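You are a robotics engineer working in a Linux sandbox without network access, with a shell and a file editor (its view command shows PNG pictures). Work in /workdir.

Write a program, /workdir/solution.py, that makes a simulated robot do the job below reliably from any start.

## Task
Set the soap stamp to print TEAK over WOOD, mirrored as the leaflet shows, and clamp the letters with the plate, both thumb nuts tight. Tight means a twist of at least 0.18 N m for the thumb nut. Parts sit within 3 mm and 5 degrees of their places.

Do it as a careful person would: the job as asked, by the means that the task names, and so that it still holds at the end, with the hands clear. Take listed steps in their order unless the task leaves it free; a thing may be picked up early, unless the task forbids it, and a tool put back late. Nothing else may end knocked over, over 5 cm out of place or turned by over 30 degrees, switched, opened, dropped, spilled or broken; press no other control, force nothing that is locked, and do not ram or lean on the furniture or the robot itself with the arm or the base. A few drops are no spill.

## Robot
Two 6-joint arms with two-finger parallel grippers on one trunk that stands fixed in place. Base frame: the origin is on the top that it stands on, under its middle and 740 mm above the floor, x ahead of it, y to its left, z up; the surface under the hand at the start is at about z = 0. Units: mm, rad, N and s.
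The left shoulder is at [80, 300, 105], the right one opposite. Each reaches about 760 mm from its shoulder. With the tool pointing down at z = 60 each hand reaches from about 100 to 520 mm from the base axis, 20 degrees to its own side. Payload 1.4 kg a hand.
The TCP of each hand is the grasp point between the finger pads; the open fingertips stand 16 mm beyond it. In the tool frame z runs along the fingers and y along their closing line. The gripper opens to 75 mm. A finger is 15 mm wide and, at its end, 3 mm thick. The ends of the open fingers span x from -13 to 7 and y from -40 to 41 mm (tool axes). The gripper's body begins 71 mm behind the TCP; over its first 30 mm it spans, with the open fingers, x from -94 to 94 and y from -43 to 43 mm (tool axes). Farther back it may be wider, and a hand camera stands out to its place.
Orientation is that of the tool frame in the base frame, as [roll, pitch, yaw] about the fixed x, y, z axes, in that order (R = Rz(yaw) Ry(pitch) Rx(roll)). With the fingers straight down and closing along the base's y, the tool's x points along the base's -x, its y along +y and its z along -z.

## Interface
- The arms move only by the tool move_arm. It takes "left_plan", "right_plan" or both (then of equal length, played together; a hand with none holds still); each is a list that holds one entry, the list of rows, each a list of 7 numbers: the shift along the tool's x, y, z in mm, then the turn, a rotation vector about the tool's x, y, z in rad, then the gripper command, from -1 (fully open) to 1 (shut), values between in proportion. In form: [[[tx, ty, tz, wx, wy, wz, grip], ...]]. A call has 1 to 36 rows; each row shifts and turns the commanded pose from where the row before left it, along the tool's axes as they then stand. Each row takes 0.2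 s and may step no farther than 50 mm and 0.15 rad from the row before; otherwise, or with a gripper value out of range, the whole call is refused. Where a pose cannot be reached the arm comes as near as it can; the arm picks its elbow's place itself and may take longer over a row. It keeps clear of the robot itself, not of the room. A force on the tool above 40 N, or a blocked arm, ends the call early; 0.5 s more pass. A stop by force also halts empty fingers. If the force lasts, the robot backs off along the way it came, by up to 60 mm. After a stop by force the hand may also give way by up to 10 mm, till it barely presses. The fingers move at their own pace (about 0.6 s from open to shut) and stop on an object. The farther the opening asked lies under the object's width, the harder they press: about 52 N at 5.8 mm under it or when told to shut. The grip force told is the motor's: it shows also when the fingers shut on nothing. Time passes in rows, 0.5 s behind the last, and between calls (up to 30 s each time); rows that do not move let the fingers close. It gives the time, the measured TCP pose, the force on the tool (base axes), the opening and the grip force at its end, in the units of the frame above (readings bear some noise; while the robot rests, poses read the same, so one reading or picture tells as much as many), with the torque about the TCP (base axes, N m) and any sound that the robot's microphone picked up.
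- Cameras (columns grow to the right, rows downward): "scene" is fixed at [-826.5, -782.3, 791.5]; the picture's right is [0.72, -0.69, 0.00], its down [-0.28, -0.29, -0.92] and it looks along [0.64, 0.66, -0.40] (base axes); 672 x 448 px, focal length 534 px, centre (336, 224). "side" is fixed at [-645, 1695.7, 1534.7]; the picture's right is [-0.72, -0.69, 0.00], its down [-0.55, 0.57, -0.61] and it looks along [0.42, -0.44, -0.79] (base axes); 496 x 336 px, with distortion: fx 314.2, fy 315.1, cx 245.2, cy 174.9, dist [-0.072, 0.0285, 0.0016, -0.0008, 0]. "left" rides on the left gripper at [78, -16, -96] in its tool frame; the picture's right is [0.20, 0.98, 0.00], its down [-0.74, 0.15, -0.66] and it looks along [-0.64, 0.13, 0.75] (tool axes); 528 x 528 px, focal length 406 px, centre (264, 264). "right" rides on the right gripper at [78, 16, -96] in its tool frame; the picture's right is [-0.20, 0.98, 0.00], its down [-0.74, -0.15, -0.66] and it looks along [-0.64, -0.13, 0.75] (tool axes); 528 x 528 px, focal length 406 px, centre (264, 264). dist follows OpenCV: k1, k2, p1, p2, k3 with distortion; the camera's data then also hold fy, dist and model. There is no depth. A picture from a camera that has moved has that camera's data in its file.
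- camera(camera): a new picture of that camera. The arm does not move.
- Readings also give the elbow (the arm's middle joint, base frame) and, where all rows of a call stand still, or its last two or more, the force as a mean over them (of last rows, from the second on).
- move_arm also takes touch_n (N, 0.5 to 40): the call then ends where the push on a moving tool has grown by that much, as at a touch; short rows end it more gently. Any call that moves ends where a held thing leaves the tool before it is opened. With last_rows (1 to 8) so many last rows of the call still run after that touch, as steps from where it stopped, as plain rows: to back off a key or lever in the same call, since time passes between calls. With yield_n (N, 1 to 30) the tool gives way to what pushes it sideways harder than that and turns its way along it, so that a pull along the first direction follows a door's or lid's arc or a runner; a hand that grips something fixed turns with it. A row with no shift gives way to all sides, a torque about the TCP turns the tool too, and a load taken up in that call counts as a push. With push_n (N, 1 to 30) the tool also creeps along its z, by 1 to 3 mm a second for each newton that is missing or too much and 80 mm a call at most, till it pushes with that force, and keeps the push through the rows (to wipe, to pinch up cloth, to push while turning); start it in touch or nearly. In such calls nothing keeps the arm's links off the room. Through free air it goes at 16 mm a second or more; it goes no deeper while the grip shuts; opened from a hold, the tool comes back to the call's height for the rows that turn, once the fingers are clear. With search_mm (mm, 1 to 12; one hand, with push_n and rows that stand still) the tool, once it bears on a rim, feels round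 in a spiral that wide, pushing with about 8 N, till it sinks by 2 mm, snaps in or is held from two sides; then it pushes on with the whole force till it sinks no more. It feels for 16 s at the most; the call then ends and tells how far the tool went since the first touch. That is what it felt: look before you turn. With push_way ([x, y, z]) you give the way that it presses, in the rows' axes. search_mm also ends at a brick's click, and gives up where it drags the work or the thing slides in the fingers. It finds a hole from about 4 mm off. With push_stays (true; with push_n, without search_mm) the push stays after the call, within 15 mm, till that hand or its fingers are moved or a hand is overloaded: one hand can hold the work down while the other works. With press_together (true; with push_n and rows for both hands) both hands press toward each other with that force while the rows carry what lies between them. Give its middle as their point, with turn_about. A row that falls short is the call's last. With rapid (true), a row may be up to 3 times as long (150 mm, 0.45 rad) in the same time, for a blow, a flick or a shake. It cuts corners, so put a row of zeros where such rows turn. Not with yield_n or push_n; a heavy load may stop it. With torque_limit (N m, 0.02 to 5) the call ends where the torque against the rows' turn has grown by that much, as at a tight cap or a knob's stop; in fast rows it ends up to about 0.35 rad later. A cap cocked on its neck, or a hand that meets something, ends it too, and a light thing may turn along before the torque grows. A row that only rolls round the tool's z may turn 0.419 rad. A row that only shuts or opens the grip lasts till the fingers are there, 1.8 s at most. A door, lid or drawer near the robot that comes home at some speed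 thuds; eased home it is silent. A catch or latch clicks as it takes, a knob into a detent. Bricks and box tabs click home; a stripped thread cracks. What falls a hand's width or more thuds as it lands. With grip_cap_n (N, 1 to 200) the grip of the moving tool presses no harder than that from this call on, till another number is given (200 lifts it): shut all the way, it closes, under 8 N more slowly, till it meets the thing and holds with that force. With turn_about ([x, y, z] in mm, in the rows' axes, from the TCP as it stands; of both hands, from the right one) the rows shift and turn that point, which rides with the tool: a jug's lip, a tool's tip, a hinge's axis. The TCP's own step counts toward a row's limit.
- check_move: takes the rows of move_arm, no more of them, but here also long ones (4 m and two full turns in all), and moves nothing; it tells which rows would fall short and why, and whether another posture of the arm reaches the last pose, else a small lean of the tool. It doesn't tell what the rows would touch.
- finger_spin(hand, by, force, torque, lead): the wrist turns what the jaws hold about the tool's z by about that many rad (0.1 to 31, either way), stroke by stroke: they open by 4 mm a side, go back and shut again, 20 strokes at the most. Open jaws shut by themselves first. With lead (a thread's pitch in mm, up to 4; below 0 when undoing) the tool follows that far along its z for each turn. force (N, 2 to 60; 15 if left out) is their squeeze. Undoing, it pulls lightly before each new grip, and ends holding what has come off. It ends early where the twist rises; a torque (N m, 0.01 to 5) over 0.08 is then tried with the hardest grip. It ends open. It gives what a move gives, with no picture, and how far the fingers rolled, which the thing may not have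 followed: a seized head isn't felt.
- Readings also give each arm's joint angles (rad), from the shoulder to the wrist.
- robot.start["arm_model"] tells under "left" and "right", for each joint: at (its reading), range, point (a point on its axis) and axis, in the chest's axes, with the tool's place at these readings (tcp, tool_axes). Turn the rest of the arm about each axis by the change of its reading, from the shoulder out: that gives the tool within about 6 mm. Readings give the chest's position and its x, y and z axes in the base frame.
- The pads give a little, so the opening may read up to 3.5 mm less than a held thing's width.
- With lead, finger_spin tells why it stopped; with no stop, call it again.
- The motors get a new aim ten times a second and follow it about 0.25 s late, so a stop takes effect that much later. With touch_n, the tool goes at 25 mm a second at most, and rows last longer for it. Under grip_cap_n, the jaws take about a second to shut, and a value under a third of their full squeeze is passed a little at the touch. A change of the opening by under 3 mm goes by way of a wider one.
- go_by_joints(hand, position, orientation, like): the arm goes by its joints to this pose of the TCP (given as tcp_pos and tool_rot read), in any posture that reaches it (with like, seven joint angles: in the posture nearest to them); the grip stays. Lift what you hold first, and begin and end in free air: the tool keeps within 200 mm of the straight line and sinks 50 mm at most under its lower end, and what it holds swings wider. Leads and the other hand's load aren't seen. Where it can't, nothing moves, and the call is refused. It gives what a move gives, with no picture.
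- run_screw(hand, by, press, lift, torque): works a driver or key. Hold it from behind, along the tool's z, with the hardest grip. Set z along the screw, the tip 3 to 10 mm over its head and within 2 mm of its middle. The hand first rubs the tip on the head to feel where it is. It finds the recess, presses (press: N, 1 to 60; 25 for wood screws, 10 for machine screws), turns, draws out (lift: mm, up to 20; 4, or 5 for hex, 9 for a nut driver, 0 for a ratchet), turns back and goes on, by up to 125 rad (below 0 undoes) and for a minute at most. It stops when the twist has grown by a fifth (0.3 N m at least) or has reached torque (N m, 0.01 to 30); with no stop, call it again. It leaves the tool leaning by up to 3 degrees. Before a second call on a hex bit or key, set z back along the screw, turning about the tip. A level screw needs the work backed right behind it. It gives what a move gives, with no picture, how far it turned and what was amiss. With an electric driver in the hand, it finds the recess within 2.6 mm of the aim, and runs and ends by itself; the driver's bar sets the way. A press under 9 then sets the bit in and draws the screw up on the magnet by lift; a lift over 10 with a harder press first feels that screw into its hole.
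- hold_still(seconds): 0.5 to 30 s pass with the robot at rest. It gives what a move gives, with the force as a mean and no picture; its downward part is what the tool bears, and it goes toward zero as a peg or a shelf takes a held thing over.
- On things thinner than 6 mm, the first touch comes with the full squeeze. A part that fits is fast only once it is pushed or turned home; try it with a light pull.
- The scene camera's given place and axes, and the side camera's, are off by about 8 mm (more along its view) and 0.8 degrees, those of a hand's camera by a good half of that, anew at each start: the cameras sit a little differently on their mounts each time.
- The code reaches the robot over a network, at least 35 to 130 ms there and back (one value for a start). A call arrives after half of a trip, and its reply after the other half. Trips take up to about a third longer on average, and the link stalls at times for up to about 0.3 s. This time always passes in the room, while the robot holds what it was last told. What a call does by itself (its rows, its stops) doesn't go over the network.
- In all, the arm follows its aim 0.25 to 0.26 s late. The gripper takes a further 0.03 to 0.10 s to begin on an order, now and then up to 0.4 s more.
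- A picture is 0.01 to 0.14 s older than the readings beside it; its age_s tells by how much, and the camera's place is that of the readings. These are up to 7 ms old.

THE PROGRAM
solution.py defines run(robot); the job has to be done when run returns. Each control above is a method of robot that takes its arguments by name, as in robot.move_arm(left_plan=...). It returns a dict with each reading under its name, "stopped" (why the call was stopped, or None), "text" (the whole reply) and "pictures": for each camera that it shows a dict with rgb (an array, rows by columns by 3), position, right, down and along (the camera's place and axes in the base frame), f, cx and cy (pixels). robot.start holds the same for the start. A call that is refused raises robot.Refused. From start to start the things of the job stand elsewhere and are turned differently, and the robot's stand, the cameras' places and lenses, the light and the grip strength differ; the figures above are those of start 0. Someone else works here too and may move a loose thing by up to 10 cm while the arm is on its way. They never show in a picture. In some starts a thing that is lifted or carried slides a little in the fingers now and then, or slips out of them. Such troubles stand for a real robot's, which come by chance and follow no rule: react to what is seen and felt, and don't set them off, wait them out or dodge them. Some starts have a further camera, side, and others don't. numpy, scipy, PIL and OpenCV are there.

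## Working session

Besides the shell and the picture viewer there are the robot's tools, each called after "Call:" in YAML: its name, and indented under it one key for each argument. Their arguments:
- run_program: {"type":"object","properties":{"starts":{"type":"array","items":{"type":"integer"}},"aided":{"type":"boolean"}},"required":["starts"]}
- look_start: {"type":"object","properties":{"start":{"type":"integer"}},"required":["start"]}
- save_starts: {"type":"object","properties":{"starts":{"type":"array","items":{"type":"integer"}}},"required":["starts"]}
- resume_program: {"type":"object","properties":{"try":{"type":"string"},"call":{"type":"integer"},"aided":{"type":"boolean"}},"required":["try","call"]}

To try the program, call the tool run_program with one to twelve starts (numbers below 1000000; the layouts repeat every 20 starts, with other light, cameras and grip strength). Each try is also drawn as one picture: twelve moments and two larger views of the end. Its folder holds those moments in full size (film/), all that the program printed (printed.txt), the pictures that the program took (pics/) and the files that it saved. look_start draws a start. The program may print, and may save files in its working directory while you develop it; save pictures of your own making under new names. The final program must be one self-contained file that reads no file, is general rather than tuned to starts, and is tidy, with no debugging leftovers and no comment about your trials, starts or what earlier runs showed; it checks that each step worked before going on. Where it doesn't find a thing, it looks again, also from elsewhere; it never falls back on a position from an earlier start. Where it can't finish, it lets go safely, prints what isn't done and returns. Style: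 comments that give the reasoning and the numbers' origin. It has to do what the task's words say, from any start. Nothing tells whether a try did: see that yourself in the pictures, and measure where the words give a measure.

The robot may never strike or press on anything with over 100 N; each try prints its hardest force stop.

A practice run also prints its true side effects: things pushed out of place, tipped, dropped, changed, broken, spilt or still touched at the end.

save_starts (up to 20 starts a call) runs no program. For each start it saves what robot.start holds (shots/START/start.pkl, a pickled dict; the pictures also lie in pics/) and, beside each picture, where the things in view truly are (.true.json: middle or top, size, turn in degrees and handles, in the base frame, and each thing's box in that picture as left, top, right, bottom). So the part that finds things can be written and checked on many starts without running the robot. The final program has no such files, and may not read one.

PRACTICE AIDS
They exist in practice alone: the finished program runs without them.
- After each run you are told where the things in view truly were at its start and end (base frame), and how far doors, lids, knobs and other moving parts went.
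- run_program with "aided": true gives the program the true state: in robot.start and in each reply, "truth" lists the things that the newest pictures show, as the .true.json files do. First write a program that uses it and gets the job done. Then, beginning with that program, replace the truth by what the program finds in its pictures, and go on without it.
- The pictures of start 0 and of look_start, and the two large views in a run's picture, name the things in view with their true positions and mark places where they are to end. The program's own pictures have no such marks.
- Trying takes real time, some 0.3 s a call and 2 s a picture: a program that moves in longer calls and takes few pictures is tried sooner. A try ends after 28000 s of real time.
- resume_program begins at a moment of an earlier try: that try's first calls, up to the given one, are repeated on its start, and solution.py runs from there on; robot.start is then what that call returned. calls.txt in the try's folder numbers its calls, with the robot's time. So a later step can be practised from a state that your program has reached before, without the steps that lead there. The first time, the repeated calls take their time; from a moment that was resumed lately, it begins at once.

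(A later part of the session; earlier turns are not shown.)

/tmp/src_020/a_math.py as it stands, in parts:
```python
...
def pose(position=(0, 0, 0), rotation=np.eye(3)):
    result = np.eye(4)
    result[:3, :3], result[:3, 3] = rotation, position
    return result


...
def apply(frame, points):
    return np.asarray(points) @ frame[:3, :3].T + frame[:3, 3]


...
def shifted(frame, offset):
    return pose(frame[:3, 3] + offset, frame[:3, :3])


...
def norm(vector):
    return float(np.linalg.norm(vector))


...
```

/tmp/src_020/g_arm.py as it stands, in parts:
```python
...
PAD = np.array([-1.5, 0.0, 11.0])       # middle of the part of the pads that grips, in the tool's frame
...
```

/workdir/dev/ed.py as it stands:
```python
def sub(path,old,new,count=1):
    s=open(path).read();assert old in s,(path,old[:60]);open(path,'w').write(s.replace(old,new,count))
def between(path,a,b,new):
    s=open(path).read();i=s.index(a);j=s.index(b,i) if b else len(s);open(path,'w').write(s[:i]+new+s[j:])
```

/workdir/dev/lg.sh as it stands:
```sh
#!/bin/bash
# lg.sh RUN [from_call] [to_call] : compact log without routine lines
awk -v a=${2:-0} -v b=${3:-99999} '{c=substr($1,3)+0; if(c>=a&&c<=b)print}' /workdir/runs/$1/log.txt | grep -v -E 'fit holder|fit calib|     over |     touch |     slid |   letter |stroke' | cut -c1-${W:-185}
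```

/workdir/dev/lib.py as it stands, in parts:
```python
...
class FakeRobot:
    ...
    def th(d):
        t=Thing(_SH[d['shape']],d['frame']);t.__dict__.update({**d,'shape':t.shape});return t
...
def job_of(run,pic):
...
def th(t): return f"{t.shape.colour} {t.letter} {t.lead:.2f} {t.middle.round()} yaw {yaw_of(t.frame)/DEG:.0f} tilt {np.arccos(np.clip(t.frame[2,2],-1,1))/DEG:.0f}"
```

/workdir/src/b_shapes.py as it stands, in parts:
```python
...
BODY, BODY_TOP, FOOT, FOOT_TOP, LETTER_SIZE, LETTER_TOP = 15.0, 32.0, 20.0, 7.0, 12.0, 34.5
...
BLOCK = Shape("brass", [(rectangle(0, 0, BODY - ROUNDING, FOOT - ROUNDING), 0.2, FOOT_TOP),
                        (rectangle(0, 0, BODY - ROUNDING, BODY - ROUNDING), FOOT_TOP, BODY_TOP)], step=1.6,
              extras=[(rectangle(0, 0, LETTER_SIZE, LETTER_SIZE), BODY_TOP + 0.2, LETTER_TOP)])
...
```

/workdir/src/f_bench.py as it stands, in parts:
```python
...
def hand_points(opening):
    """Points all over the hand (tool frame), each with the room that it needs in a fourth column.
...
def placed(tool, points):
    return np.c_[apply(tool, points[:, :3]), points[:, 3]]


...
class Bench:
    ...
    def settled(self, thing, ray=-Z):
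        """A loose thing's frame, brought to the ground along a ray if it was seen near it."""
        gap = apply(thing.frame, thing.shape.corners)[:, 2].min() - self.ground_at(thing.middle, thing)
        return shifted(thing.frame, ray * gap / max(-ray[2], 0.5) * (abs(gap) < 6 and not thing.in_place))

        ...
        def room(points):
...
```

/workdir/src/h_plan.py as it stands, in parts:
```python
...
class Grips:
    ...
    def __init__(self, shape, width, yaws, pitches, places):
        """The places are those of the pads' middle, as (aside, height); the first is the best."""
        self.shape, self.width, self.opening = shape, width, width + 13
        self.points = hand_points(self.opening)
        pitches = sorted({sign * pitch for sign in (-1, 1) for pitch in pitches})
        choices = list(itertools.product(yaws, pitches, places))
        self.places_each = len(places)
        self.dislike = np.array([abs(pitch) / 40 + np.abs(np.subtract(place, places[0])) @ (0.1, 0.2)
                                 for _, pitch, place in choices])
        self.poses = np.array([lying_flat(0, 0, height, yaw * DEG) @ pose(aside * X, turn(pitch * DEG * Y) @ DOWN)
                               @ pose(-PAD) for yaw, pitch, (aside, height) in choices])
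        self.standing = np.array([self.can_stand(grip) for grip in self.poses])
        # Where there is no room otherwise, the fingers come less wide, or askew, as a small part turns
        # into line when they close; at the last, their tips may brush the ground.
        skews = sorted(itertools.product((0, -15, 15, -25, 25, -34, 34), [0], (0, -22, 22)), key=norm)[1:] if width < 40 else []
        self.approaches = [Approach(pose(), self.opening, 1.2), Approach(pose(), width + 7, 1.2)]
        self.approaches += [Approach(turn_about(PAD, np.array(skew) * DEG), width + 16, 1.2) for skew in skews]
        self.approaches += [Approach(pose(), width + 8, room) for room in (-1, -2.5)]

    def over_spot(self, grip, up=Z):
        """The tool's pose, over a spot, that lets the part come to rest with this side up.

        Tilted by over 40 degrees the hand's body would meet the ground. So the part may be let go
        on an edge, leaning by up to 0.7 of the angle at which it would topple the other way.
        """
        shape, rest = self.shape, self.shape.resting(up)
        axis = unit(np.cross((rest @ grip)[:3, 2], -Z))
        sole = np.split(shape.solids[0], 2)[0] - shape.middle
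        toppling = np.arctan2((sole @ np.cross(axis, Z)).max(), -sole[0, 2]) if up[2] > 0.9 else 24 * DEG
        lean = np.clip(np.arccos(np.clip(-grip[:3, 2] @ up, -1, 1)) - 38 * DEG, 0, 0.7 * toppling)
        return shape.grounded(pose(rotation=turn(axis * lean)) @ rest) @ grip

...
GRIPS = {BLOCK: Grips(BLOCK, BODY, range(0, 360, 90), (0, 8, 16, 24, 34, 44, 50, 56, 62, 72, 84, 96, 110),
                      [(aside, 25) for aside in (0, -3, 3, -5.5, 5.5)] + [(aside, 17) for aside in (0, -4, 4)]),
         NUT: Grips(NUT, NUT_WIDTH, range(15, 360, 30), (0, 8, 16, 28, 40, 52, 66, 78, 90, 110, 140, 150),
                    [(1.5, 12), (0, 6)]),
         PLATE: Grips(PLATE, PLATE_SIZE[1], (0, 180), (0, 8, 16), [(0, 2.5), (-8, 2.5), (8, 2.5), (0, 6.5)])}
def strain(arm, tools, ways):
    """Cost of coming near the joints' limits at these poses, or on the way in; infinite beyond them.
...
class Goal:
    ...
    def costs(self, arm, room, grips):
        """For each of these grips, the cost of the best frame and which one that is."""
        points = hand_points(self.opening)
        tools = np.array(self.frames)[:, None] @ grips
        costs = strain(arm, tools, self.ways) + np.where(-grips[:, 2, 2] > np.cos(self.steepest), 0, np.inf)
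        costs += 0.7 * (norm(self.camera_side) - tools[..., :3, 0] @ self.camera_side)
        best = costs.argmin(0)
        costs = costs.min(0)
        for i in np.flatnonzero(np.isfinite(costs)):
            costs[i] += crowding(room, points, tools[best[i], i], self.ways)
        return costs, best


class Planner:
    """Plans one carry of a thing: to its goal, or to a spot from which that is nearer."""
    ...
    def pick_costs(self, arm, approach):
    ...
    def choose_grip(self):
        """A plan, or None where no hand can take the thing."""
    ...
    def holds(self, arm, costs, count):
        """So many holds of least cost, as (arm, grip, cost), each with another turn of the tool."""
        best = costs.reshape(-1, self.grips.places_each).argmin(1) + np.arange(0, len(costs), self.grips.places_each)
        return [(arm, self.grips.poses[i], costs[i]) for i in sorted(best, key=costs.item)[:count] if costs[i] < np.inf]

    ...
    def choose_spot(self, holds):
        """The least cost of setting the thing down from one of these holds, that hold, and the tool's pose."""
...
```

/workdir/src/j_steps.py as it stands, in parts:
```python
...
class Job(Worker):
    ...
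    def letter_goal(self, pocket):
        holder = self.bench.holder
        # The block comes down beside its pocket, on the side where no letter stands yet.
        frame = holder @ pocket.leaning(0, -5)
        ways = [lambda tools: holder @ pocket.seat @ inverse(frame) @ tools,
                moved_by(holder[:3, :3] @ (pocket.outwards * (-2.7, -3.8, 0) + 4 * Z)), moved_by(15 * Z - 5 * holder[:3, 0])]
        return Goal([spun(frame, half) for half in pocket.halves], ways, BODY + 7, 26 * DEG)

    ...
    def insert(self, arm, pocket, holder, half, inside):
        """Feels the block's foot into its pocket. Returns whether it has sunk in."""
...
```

View /workdir/pics/m.png

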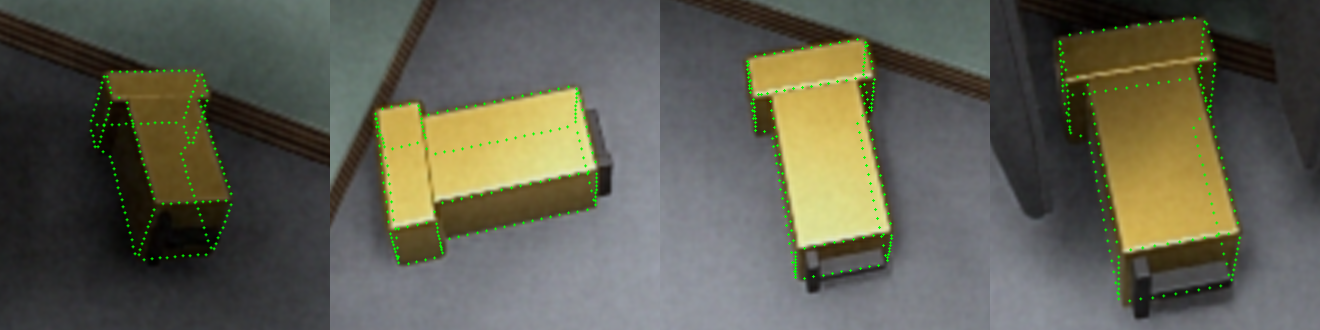

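```bash
cd /workdir && grep -n -B3 -A6 'FINGER_SECTIONS =' src/*.py; python3 - <<'E'
def dbg(*a):pass
exec(open('/workdir/dev/lib.py').read())
g=GRIPS[BLOCK]
i=[i for i,p in enumerate(g.poses) if norm(p[:3,3]-(-14.1,0,25.3))<.2 and p[0,2]>.98];print(i)
for k in i:
    p=apply(g.poses[k],hand_points(15)[:,:3]);m=(p[:,0]>-8)&(np.abs(p[:,1])<8);print(p[m][:,[0,2]].round(1).T)
E
grep -h -A1 'PLAN.*tilt \(8[0-9]\|9[0-9]\)' runs/02[02]_*/log.txt runs/019*/log.txt | grep -v '^--' | grep grip | awk '{$1=$2=$3="";print}' | cut -c1-110 | sort | uniq -c | sort -rn | head -30
```

```text
src/c_vision.py-16-    [(5.1, 0, 16), (6.5, 1.8, 13.9), (6.5, 6.6, -13.1), (6.6, 19.9, -45.1), (-15.5, 0, 14.3), (-41.9, 0, -37.6)],
src/c_vision.py-17-    [(5.0, 0, 16), (7.4, 1.3, 13.2), (7.5, 5.9, -13.7), (8.0, 18.7, -45.5), (-8.7, 0, 13.2), (-45.0, 0, -36.8)]])
src/c_vision.py-18-# Cross-sections of a finger: tool z, far edge, near edge, thickness.
src/c_vision.py:19:FINGER_SECTIONS = np.array([(16, -7, 5.5, 1.5), (13, -9.5, 7, 2.2), (-13, -28, 7, 6.6),
src/c_vision.py-20-                            (-45, -51, 7.5, 20), (-71, -69, 7.5, 22)])
src/c_vision.py-21-
src/c_vision.py-22-
src/c_vision.py-23-def finger_corners(opening, sign, sections):
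src/c_vision.py-24-    return np.array([(x, sign * (opening / 2 + outwards), z) for z, far, near, thick in sections
src/c_vision.py-25-                     for x in (far, near) for outwards in (0, thick)])
[586]
[[ 2.5  2.1  1.7  1.2  2.5  2.1  1.7  1.2 -0.2 -0.7 -1.3 -1.9 -0.2 -0.7 -1.3 -1.9 -3.9 -4.5 -5.2 -5.9 -3.9 -4.5 -5.2 -5.9 -7.5 -7.5]
 [20.1 24.2 28.3 32.5 20.1 24.2 28.3 32.5 17.3 22.7 28.2 33.7 17.3 22.7 28.2 33.7 14.  20.4 26.8 33.2 14.  20.4 26.8 33.2 10.8 10.8]]
      1    right relay 43.0 [-15. 0. 0.] grip [-2.4 8.9 20. ] z [ 0.2 -0.76 -0.62] joints [ 61. -19. 150. 12. 90. -40.
      1    right relay 31.0 [ 0. 0. -22.] grip [ 0. 15.5 29.9] z [-0. -0.83 -0.56] joints [11. 38. 92. 77. 53. 78.] cp
      1    right relay 28.0 [0. 0. 0.] grip [16.6 0. 25.3] z [-0.99 0. 0.1 ] joints [ 45. 3. 127. 54. 87. 13.] cpu 22
      1    right relay 28.0 [0. 0. 0.] grip [14.5 0. 31.5] z [-0.88 0. -0.47] joints [ 79. 31. 87. 66. 119. 104.] cpu 
      1    right relay 28.0 [0. 0. 0.] grip [14.5 0. 31.5] z [-0.88 0. -0.47] joints [ 43. 5. 124. 23. 80. -15.] cpu 2
      1    right relay 28.0 [0. 0. 0.] grip [13. 0. 33.2] z [-0.77 0. -0.64] joints [ 39. -8. 140. 11. 77. -19.] cpu 2
      1    right relay 28.0 [0. 0. 0.] grip [-15.5 0. 29.9] z [ 0.83 0. -0.56] joints [ 46. 28. 104. 45. 125. -94.] cp
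      1    right relay 28.0 [0. 0. 0.] grip [-15.5 0. 29.8] z [ 0.95 -0. -0.31] joints [ 35. -13. 137. 36. 95. 12.] cp
      1    right relay 28.0 [0. 0. 0.] grip [-14.5 0. 31.5] z [ 0.88 -0. -0.47] joints [ 79. 31. 87. 67. 119. 105.] cp
      1    right relay 28.0 [0. 0. 0.] grip [-14.5 0. 31.5] z [ 0.88 -0. -0.47] joints [ 37. -3. 131. 22. 94. 9.] cpu 
      1    right relay 28.0 [0. 0. 0.] grip [-13. 0. 33.2] z [ 0.77 -0. -0.64] joints [ 75. -14. 148. 6. 98. 9.] cpu 2
      1    right relay 28.0 [0. 0. 0.] grip [-13. 0. 33.2] z [ 0.77 -0. -0.64] joints [ 39. -7. 141. 8. 76. -19.] cpu 
      1    right relay 28.0 [0. 0. 0.] grip [-13. 0. 33.2] z [ 0.77 -0. -0.64] joints [ 21. -2. 136. 4. 82. -12.] cpu 
      1    right relay 28.0 [0. 0. 0.] grip [ 0. 16.6 24.7] z [-0. -0.99 -0.1 ] joints [ 78. -14. 143. 51. 99. -73.] c
      1    right relay 28.0 [0. 0. 0.] grip [ 0. 16.3 22.6] z [-0. -0.94 0.34] joints [69. 28. 96. 57. 75. 86.] cpu 28
      1    right relay 28.0 [0. 0. 0.] grip [ 0. 16.3 22.6] z [-0. -0.94 0.34] joints [ 61. 25. 101. 61. 83. 63.] cpu 
      1    right relay 28.0 [0. 0. 0.] grip [ 0. 15.5 29.9] z [-0. -0.83 -0.56] joints [-15. 18. 125. 60. 56. 51.] cpu
      1    right relay 28.0 [0. 0. 0.] grip [ 0. 15.5 29.9] z [-0. -0.83 -0.56] joints [ -0. 28. 109. 62. 56. 57.] cpu
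      1    right relay 28.0 [0. 0. 0.] grip [ 0. 13.8 32.4] z [-0. -0.83 -0.56] joints [ 30. -24. 152. 9. 86. 4.] cpu 
      1    right relay 28.0 [0. 0. 0.] grip [ 0. 13.8 22.6] z [-0. -0.94 0.34] joints [ 59. 23. 104. 59. 79. 59.] cpu 
      1    right relay 28.0 [0. 0. 0.] grip [ 0. 13.8 22.4] z [-0. -0.99 0.1 ] joints [ 80. 23. 100. 56. 89. -82.] cpu
      1    right relay 28.0 [0. 0. 0.] grip [ 0. 10. 29.9] z [-0. -0.83 -0.56] joints [ 8. 22. 118. 48. 50. 76.] cpu 3
      1    right relay 28.0 [0. 0. 0.] grip [ -0. -14.4 20.8] z [ 0. 0.88 -0.47] joints [ 46. 47. 72. 71. 123. -70.] c
      1    right relay 28.0 [0. 0. 0.] grip [ -0. -13. 23.5] z [ 0. 0.88 -0.47] joints [ 37. 38. 76. 71. 124. 98.] cpu
      1    right relay 28.0 1.2 [0. 0. 0.] grip [-16.3 0. 22.6] z [ 0.94 -0. 0.34] joints [ 37. 15. 120. 63. 81. 19.] 
      1    right relay 28.0 1.2 [0. 0. 0.] grip [-16.3 0. 22.6] z [ 0.94 -0. 0.34] joints [ 37. 15. 119. 64. 82. 17.] 
      1    right relay 28.0 1.2 [0. 0. 0.] grip [-16.3 0. 22.6] z [ 0.94 -0. 0.34] joints [ 36. 14. 120. 63. 81. 20.] 
      1    right relay 28.0 1.2 [0. 0. 0.] grip [-15.3 0. 19.8] z [0.94 0. 0.34] joints [ 33. 25. 94. 39. 79. -34.] cp
      1    right relay 28.0 1.2 [0. 0. 0.] grip [-14.5 0. 31.5] z [ 0.88 -0. -0.47] joints [ 79. 33. 85. 67. 120. 105.
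      1    right relay 28.0 1.2 [0. 0. 0.] grip [-14.5 0. 31.5] z [ 0.88 -0. -0.47] joints [ 72. -2. 133. 20. 95. 10.]
```

```bash
cd /workdir && cat > /tmp/t3.py <<'E'
def dbg(*a):pass
exec(open('/workdir/dev/lib.py').read())
j,a,m=job_of('022_start98',29);b=j.bench
t=min(b.things,key=lambda t:norm(t.middle-(195,-149,7)));print(th(t))
print([th(x) for x in b.things if norm(x.middle-t.middle)<190])
pl=Planner(j.arms,b,t,j.letter_goal(j.pockets[0]));g=pl.grips
for ap in g.approaches[:2]:
  for a in j.arms:
    c=pl.pick_costs(a,ap)
    tools=b.settled(t)@g.poses
    for i in np.flatnonzero(np.isfinite(strain(a,tools,[drawn_back]))&(tools[:,2,2]<-.5)):
        if i%8 in(0,1,2): print(a.side,i,g.poses[i][:3,3].round(1),'z',g.poses[i][:3,2].round(2),'x',g.poses[i][:3,0].round(2),c[i].round(2),round(pl.room(placed(tools[i],hand_points(ap.opening))),1),g.standing[i])
  break
E
python3 /tmp/t3.py
```

```text
brass L 3.00 [ 193. -149.    4.] yaw 98 tilt 90
['brass O 3.00 [ 318. -197.   27.] yaw 76 tilt 0', 'brass O 3.00 [185.  24.  19.] yaw 40 tilt 0', 'red None 0.00 [219. -75.  16.] yaw 21 tilt 0', 'brass L 3.00 [ 193. -149.    4.] yaw 98 tilt 90']
right 536 [-6.6  0.  34. ] z [ 0.69 -0.   -0.72] x [ 0.72 -0.    0.69] inf -61.2 True
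right 537 [-3.6  0.  34. ] z [ 0.69 -0.   -0.72] x [ 0.72 -0.    0.69] inf -61.2 True
right 538 [-9.6  0.  34. ] z [ 0.69 -0.   -0.72] x [ 0.72 -0.    0.69] inf -61.2 True
right 544 [-7.5  0.  33.2] z [ 0.77 -0.   -0.64] x [ 0.64 -0.    0.77] inf -59.0 True
right 545 [-4.5  0.  33.2] z [ 0.77 -0.   -0.64] x [ 0.64 -0.    0.77] inf -59.0 True
right 546 [-10.5   0.   33.2] z [ 0.77 -0.   -0.64] x [ 0.64 -0.    0.77] inf -59.0 True
right 552 [-8.3  0.  32.4] z [ 0.83 -0.   -0.56] x [ 0.56 -0.    0.83] inf -55.1 True
right 553 [-5.3  0.  32.4] z [ 0.83 -0.   -0.56] x [ 0.56 -0.    0.83] inf -55.1 True
right 554 [-11.3   0.   32.4] z [ 0.83 -0.   -0.56] x [ 0.56 -0.    0.83] inf -55.1 True
right 560 [-9.   0.  31.5] z [ 0.88 -0.   -0.47] x [ 0.47 -0.    0.88] inf -49.0 True
right 561 [-6.   0.  31.5] z [ 0.88 -0.   -0.47] x [ 0.47 -0.    0.88] inf -49.0 True
right 562 [-12.    0.   31.5] z [ 0.88 -0.   -0.47] x [ 0.47 -0.    0.88] inf -49.0 True
right 568 [-10.    0.   29.8] z [ 0.95 -0.   -0.31] x [ 0.31 -0.    0.95] inf -31.9 False
right 569 [-7.   0.  29.8] z [ 0.95 -0.   -0.31] x [ 0.31 -0.    0.95] inf -32.8 False
right 570 [-13.    0.   29.8] z [ 0.95 -0.   -0.31] x [ 0.31 -0.    0.95] inf -30.9 False
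right 576 [-10.8   0.   27.6] z [ 0.99 -0.   -0.1 ] x [ 0.1  -0.    0.99] inf -6.2 False
right 577 [-7.8  0.  27.6] z [ 0.99 -0.   -0.1 ] x [ 0.1  -0.    0.99] inf -6.5 False
right 578 [-13.8   0.   27.6] z [ 0.99 -0.   -0.1 ] x [ 0.1  -0.    0.99] inf -5.8 False
right 584 [-11.1   0.   25.3] z [ 0.99 -0.    0.1 ] x [-0.1   0.    0.99] 1.34 1.7 False
right 585 [-8.1  0.  25.3] z [ 0.99 -0.    0.1 ] x [-0.1   0.    0.99] inf -1.3 False
right 586 [-14.1   0.   25.3] z [ 0.99 -0.    0.1 ] x [-0.1   0.    0.99] 0.14 4.7 False
right 592 [-10.8   0.   22.6] z [ 0.94 -0.    0.34] x [-0.34  0.    0.94] inf 0.6 False
right 593 [-7.8  0.  22.6] z [ 0.94 -0.    0.34] x [-0.34  0.    0.94] inf -2.4 False
right 594 [-13.8   0.   22.6] z [ 0.94 -0.    0.34] x [-0.34  0.    0.94] 0.58 3.6 False
```

```bash
cd /workdir && cat > /tmp/t3.py <<'E'
def dbg(*a):pass
exec(open('/workdir/dev/lib.py').read())
j,a,m=job_of('022_start98',31);b=j.bench
t=min(b.things,key=lambda t:norm(t.middle-(195,-149,7)));print(th(t))
for k in range(4):
    pl=Planner(j.arms,b,t,j.letter_goal(j.pockets[0]));g=pl.grips
    p=pl.choose_grip();print(p.grip[:3,3],p.grip[:3,2])
    c=pl.pick_costs(p.arm,g.approaches[0]);print({int(i):round(c[i],2) for i in np.flatnonzero(np.isfinite(c))})
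    for h in pl.holds(p.arm,c+g.dislike,30): print('  ',h[1][:3,3],h[2],pl.choose_spot([h])[0])
    t.bad_grips.append((p.arm.side,t.frame@p.grip))
E
python3 /tmp/t3.py
```

```text
brass L 3.00 [ 194. -148.    5.] yaw -45 tilt 90
[-14.1    0.    25.34] [ 0.99 -0.    0.1 ]
{581: np.float64(1.4), 583: np.float64(0.71), 584: np.float64(1.34), 586: np.float64(0.14), 588: np.float64(0.0), 589: np.float64(1.34), 591: np.float64(0.2), 594: np.float64(0.58), 596: np.float64(0.03), 599: np.float64(0.91)}
   [-14.1    0.    25.34] 2.841745462241251 20.330385222848697
   [-16.35   0.    22.65] 3.3301536896070463 20.93856865469272
   [-14.78   0.    19.64] 4.80709949905913 22.15673284974119
[-14.1    0.    25.34] [ 0.99 -0.    0.1 ]
{581: np.float64(3.9), 583: np.float64(3.21), 584: np.float64(3.84), 586: np.float64(2.64), 588: np.float64(2.5), 589: np.float64(3.84), 591: np.float64(2.7), 594: np.float64(3.08), 596: np.float64(2.53), 599: np.float64(3.41)}
   [-14.1    0.    25.34] 5.341745462241251 22.830385222848697
   [-16.35   0.    22.65] 5.830153689607046 23.43856865469272
   [-14.78   0.    19.64] 7.30709949905913 24.65673284974119
[-14.1    0.    25.34] [ 0.99 -0.    0.1 ]
{581: np.float64(6.4), 583: np.float64(5.71), 584: np.float64(6.34), 586: np.float64(5.14), 588: np.float64(5.0), 589: np.float64(6.34), 591: np.float64(5.2), 594: np.float64(5.58), 596: np.float64(5.03), 599: np.float64(5.91)}
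   [-14.1    0.    25.34] 7.841745462241251 25.330385222848697
   [-16.35   0.    22.65] 8.330153689607046 25.93856865469272
   [-14.78   0.    19.64] 9.807099499059131 27.15673284974119
[-14.1    0.    25.34] [ 0.99 -0.    0.1 ]
{581: np.float64(8.9), 583: np.float64(8.21), 584: np.float64(8.84), 586: np.float64(7.64), 588: np.float64(7.5), 589: np.float64(8.84), 591: np.float64(7.7), 594: np.float64(8.08), 596: np.float64(7.53), 599: np.float64(8.41)}
   [-14.1    0.    25.34] 10.341745462241251 27.830385222848697
   [-16.35   0.    22.65] 10.830153689607046 28.43856865469272
   [-14.78   0.    19.64] 12.30709949905913 29.65673284974119
```

```bash
cd /workdir && python3 - <<'E'
import sys;sys.path.insert(0,'dev')
from ed import *
p='src/h_plan.py'
sub(p,'''                               @ pose(-PAD) for yaw, pitch, (aside, height) in choices])
''','''                               @ pose(-PAD) for yaw, pitch, (aside, height) in choices])
        if shape is BLOCK:
            self.poses = np.array([self.clear_of_foot(grip) for grip in self.poses])
''')
sub(p,'''    def over_spot(self, grip, up=Z):''','''    def clear_of_foot(self, grip):
        """Across its foot a block is wider than its body, so there the fingers keep 7.5 mm off the foot."""
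        x, _, z = apply(grip, self.points[:, :3]).T
        gap = np.hypot(np.maximum(np.abs(x) - BODY / 2, 0), np.maximum(z - FOOT_TOP, 0)).min()
        return shifted(grip, np.clip(7.5 - gap, 0, 6) * abs(grip[1, 1]) * Z)

    def over_spot(self, grip, up=Z):''')
sub(p,'''        return costs

    def choose_grip''','''        # The more often it has failed, the more the choice is left to chance, so that it differs.
        failures = len(self.thing.bad_grips)
        return costs + np.random.default_rng(failures).uniform(0, 0.6 * failures, len(costs))

    def choose_grip''')
E
python3 /tmp/t3.py | grep -v '^[{ ]'; W=170 dev/lg.sh 022_start89 395 480 | grep -v 'LAG' | head -90
```

```text
brass L 3.00 [ 194. -148.    5.] yaw -45 tilt 90
[-14.1    0.    29.09] [ 0.99 -0.    0.1 ]
[-14.1    0.    29.09] [ 0.99 -0.    0.1 ]
[-14.1    0.    29.09] [ 0.99 -0.    0.1 ]
[-16.6    0.    28.31] [ 0.99 -0.    0.1 ]
[c395 p125 t877]   take D 3.16 w4.1 [-0.09 -0.01 -1.76] [-0.   -0.    4.89] | true  d  d=[ 1.1  0.5 -3.4] yaw 63.0 tilt 0
[c397 p125 t880]   grip w 13.1 miss [0.92 0.13 1.18] [0.06 0.07 0.14] f [2.5 0.1 1.4]
[c399 p126 t882]   fit hold 0.75 45 [-0.71  0.31  0.29] [-0.53  0.06 -0.59]
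[c401 p127 t890]   fit hold 0.82 37 [-0.19  0.6   0.31] [-0.11  0.16  0.49]
[c405 p127 t902]     down [-2.31  2.24 -2.48] f [ 1.18 -2.59 14.8 ]
[c408 p127 t914]     down [-2.14  1.9  -2.47] f [-0.92 -2.84 12.3 ]
[c412 p128 t922]   fit hold 0.78 36 [-0.05 -0.   -0.  ] [0.02 0.16 0.2 ]
[c416 p128 t933]     down [-0.68 -0.06 -6.61] f [-1.28 -2.17 11.67]
[c419 p128 t946]     down [-0.76  0.12 -6.48] f [-0.68 -2.37 12.67]
[c423 p129 t953]   fit hold 0.77 36 [-0.1   0.04  0.35] [-0.07 -0.14  0.27]
[c427 p129 t965]     down [-1.46  1.14 -5.62] f [-0.15 -3.04 12.37]
[c430 p129 t978]     down [-1.55  1.03 -5.52] f [-0.41 -4.66 13.05]
[c434 p130 t986]   fit hold 0.74 28 [-0.25 -0.39  0.11] [0.42 0.49 0.4 ]
[c438 p130 t997]     down [-1.72  0.92 -5.76] f [-1.25 -2.64  9.17]
[c441 p130 t1010]     down [-2.09  0.85 -6.16] f [-0.27 -2.01  9.58]
[c445 p131 t1017]   fit hold 0.68 26 [ 0.09 -0.15 -0.25] [0.31 0.06 0.31]
[c449 p131 t1029]     down [-1.38  0.19 -5.79] f [-0.25 -2.95 10.46]
[c452 p131 t1042]     down [-1.13  0.13 -6.01] f [-1.66 -2.58  9.56]
[c456 p132 t1050]   fit hold 0.83 29 [0.06 0.16 0.01] [-0.02 -0.05  0.07]
[c460 p132 t1061]     down [-1.8   0.98 -6.27] f [ 0.09 -0.86 11.39]
[c463 p132 t1074]     down [-2.13  0.64 -6.44] f [-1.18 -1.88 10.57]
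[c467 p133 t1082]   fit hold 0.90 27 [-0.01  0.36  0.07] [-0.18  0.   -0.13]
[c471 p133 t1093]     down [-2.03  1.26 -6.08] f [-0.95 -2.24  9.07]
[c474 p133 t1106]     down [-1.5   0.95 -6.07] f [-1.27 -1.67 10.78]
[c476 p133 t1112] SETBACK it does not go into its pocket
[c478 p134 t1116]   fit hold 0.78 39 [-0.03 -0.57  0.4 ] [ 0.28 -2.38 -0.27]
[c479 p134 t1119]   down at [260.  88.  46.] dz -1.11 f [ 0.3 -0.6  6.6]
```

```bash
cd /workdir && sed -n '/^\[c38[0-9] /,/^\[c436 /p' runs/022_start89/log.txt | cut -c1-170 | head -70; echo ...; sed -n '/^\[c480 /,/^\[c640 /p' runs/022_start89/log.txt | grep -E 'PLAN|direct|relay|touch|straight|letter|SETB' | cut -c1-170
```

```text
[c380 p122 t845]   fit hold 0.85 47 [-0.47  0.43 -0.32] [ 1.   -0.85  0.31]
[c380 p122 t845]   fit holder 0.67 50 [1.73 0.95 0.75] [-0.49 -0.09 -0.32]
[c381 p122 t846]     over [2.25 2.55 3.37] f [-0.72  0.69 -0.79]
[c382 p122 t848]     touch [ 2.91  3.98 -2.21] f [-4.52  1.01  8.02]
[c383 p122 t851]     slid [-0.98 -2.11 -1.57] f [ 2.53 -1.03 -0.81]
[c384 p122 t857]     down [ 0.74  0.4  -8.49] f [-2.51  0.58  5.61]
[c385 p122 t860]     straight [ 0.74  0.35 -8.13] f [ 2.34 -1.36  2.38]
[c390 p123 t865]   fit holder 0.89 56 [ 0.38 -0.5  -0.18] [-0.01 -0.02  0.01]
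[c390 p123 t865]    letter O 0.79 0.79
[c390 p123 t865] PLAN brass D 2.55 w5.8 [405. -51.  24.] yaw 56 tilt 0 | true  d  d=[ 1.1  0.6 -1.6] yaw 63.0 tilt 0
[c390 p123 t865]      left direct 28.0 1.2 [0. 0. 0.] grip [ 0.   0.  36.1] z [-0.14  0.   -0.99] joints [36. 54. 46. 78. 81. 92.] cpu 96
[c393 p124 t875]   take D 2.87 w5.9 [-0.16 -0.6   0.48] [-0.  -0.   6.8] | true  d  d=[ 1.6  0.1 -1.1] yaw 63.0 tilt 0
[c395 p125 t877]   take D 3.16 w4.1 [-0.09 -0.01 -1.76] [-0.   -0.    4.89] | true  d  d=[ 1.1  0.5 -3.4] yaw 63.0 tilt 0
[c397 p125 t880]   grip w 13.1 miss [0.92 0.13 1.18] [0.06 0.07 0.14] f [2.5 0.1 1.4]
[c399 p126 t882]   fit hold 0.75 45 [-0.71  0.31  0.29] [-0.53  0.06 -0.59]
[c401 p127 t890]   fit hold 0.82 37 [-0.19  0.6   0.31] [-0.11  0.16  0.49]
[c401 p127 t890]   fit holder 0.59 83 [ 0.18  2.47 -3.39] [-0.08 -0.05 -0.21]
[c402 p127 t891]     over [2.93 3.45 4.09] f [-0.59 -0.51 -0.3 ]
[c403 p127 t893]     touch [ 0.17  2.72 -1.94] f [ 0.01 -0.11  6.9 ]
[c404 p127 t895]     slid [-0.16  1.41 -1.64] f [2.38 1.05 3.7 ]
[c405 p127 t902]   LAG left [2.18 1.46 8.7 ] [-1.66  0.   -0.25] [-2.6 -1.1 14.8]
[c405 p127 t902]     down [-2.31  2.24 -2.48] f [ 1.18 -2.59 14.8 ]
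[c407 p127 t908]   LAG left [ 5.37 -3.93  1.64] [-1.28 -0.86 -0.05] [ 1.1 -2.7  4.1]
[c407 p127 t908]     slid [-0.51  1.18 -1.84] f [2.68 1.16 4.1 ]
[c408 p127 t914]   LAG left [1.88 1.06 8.6 ] [-1.55  0.4  -0.23] [-2.8  1.  12.3]
[c408 p127 t914]     down [-2.14  1.9  -2.47] f [-0.92 -2.84 12.3 ]
[c412 p128 t922]   fit hold 0.78 36 [-0.05 -0.   -0.  ] [0.02 0.16 0.2 ]
[c412 p128 t922]   fit holder 0.69 92 [-1.73  1.43  0.35] [-0.7   0.13 -0.09]
[c413 p128 t923]     over [3.79 4.2  4.84] f [-1.07 -1.21 -0.92]
[c414 p128 t925]     touch [ 2.84  3.58 -4.84] f [1.18 0.28 3.71]
[c415 p128 t927]     slid [ 0.95 -0.69 -6.52] f [ 2.07  1.46 -0.68]
[c416 p128 t933]   LAG left [ 0.43 -0.2   7.37] [-0.91  0.05 -0.38] [-2.   1.3 11.7]
[c416 p128 t933]     down [-0.68 -0.06 -6.61] f [-1.28 -2.17 11.67]
[c418 p128 t940]   LAG left [ 3.73 -5.65 -1.09] [-0.86 -0.89 -0.08] [ 1.6 -2.3 -0.7]
[c418 p128 t940]     slid [ 1.21 -0.71 -7.39] f [ 2.26  1.66 -0.67]
[c419 p128 t946]   LAG left [ 0.33 -0.1   7.57] [-1.36  0.06 -0.5 ] [-2.2  0.7 12.7]
[c419 p128 t946]     down [-0.76  0.12 -6.48] f [-0.68 -2.37 12.67]
[c423 p129 t953]   fit hold 0.77 36 [-0.1   0.04  0.35] [-0.07 -0.14  0.27]
[c423 p129 t953]   fit holder 0.71 94 [-1.04  0.51  0.27] [-0.64  0.14 -0.36]
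[c424 p129 t955]     over [3.63 4.69 5.31] f [-0.98 -0.52 -0.41]
[c425 p129 t957]     touch [ 3.01  4.97 -3.97] f [-0.2  -0.12  1.  ]
[c426 p129 t959]     slid [ 0.41  0.29 -6.16] f [-0.7   0.41 -2.5 ]
[c427 p129 t965]   LAG left [1.55 0.71 7.55] [-1.1  -0.16 -0.51] [-2.9  0.2 12.4]
[c427 p129 t965]     down [-1.46  1.14 -5.62] f [-0.15 -3.04 12.37]
[c429 p129 t972]   LAG left [ 4.41 -4.84 -0.71] [-1.05 -0.82 -0.18] [ 1.7 -2.5 -0.3]
[c429 p129 t972]     slid [ 0.36  0.07 -6.13] f [ 2.45  1.77 -0.27]
[c430 p129 t978]   LAG left [1.25 0.51 7.55] [-1.33  0.36 -0.48] [-4.5  0.5 13.1]
[c430 p129 t978]     down [-1.55  1.03 -5.52] f [-0.41 -4.66 13.05]
[c434 p130 t986]   fit hold 0.74 28 [-0.25 -0.39  0.11] [0.42 0.49 0.4 ]
[c434 p130 t986]   fit holder 0.71 92 [-0.9   0.27  0.48] [-0.64  0.15 -0.41]
[c435 p130 t987]     over [2.51 3.13 4.15] f [-0.77 -0.92 -0.61]
[c436 p130 t989]     touch [ 1.65  2.57 -3.33] f [1.47 0.69 4.51]
...
```

```bash
cd /workdir && python3 dev/ov.py 022_start89 127:holder 128:holder 129:holder 133:holder 127:hold 138:holder 146:holder 148:holder  w=400 cols=4 g=0.7 crop=200,350,850,1000
```

```text
(no output)
```

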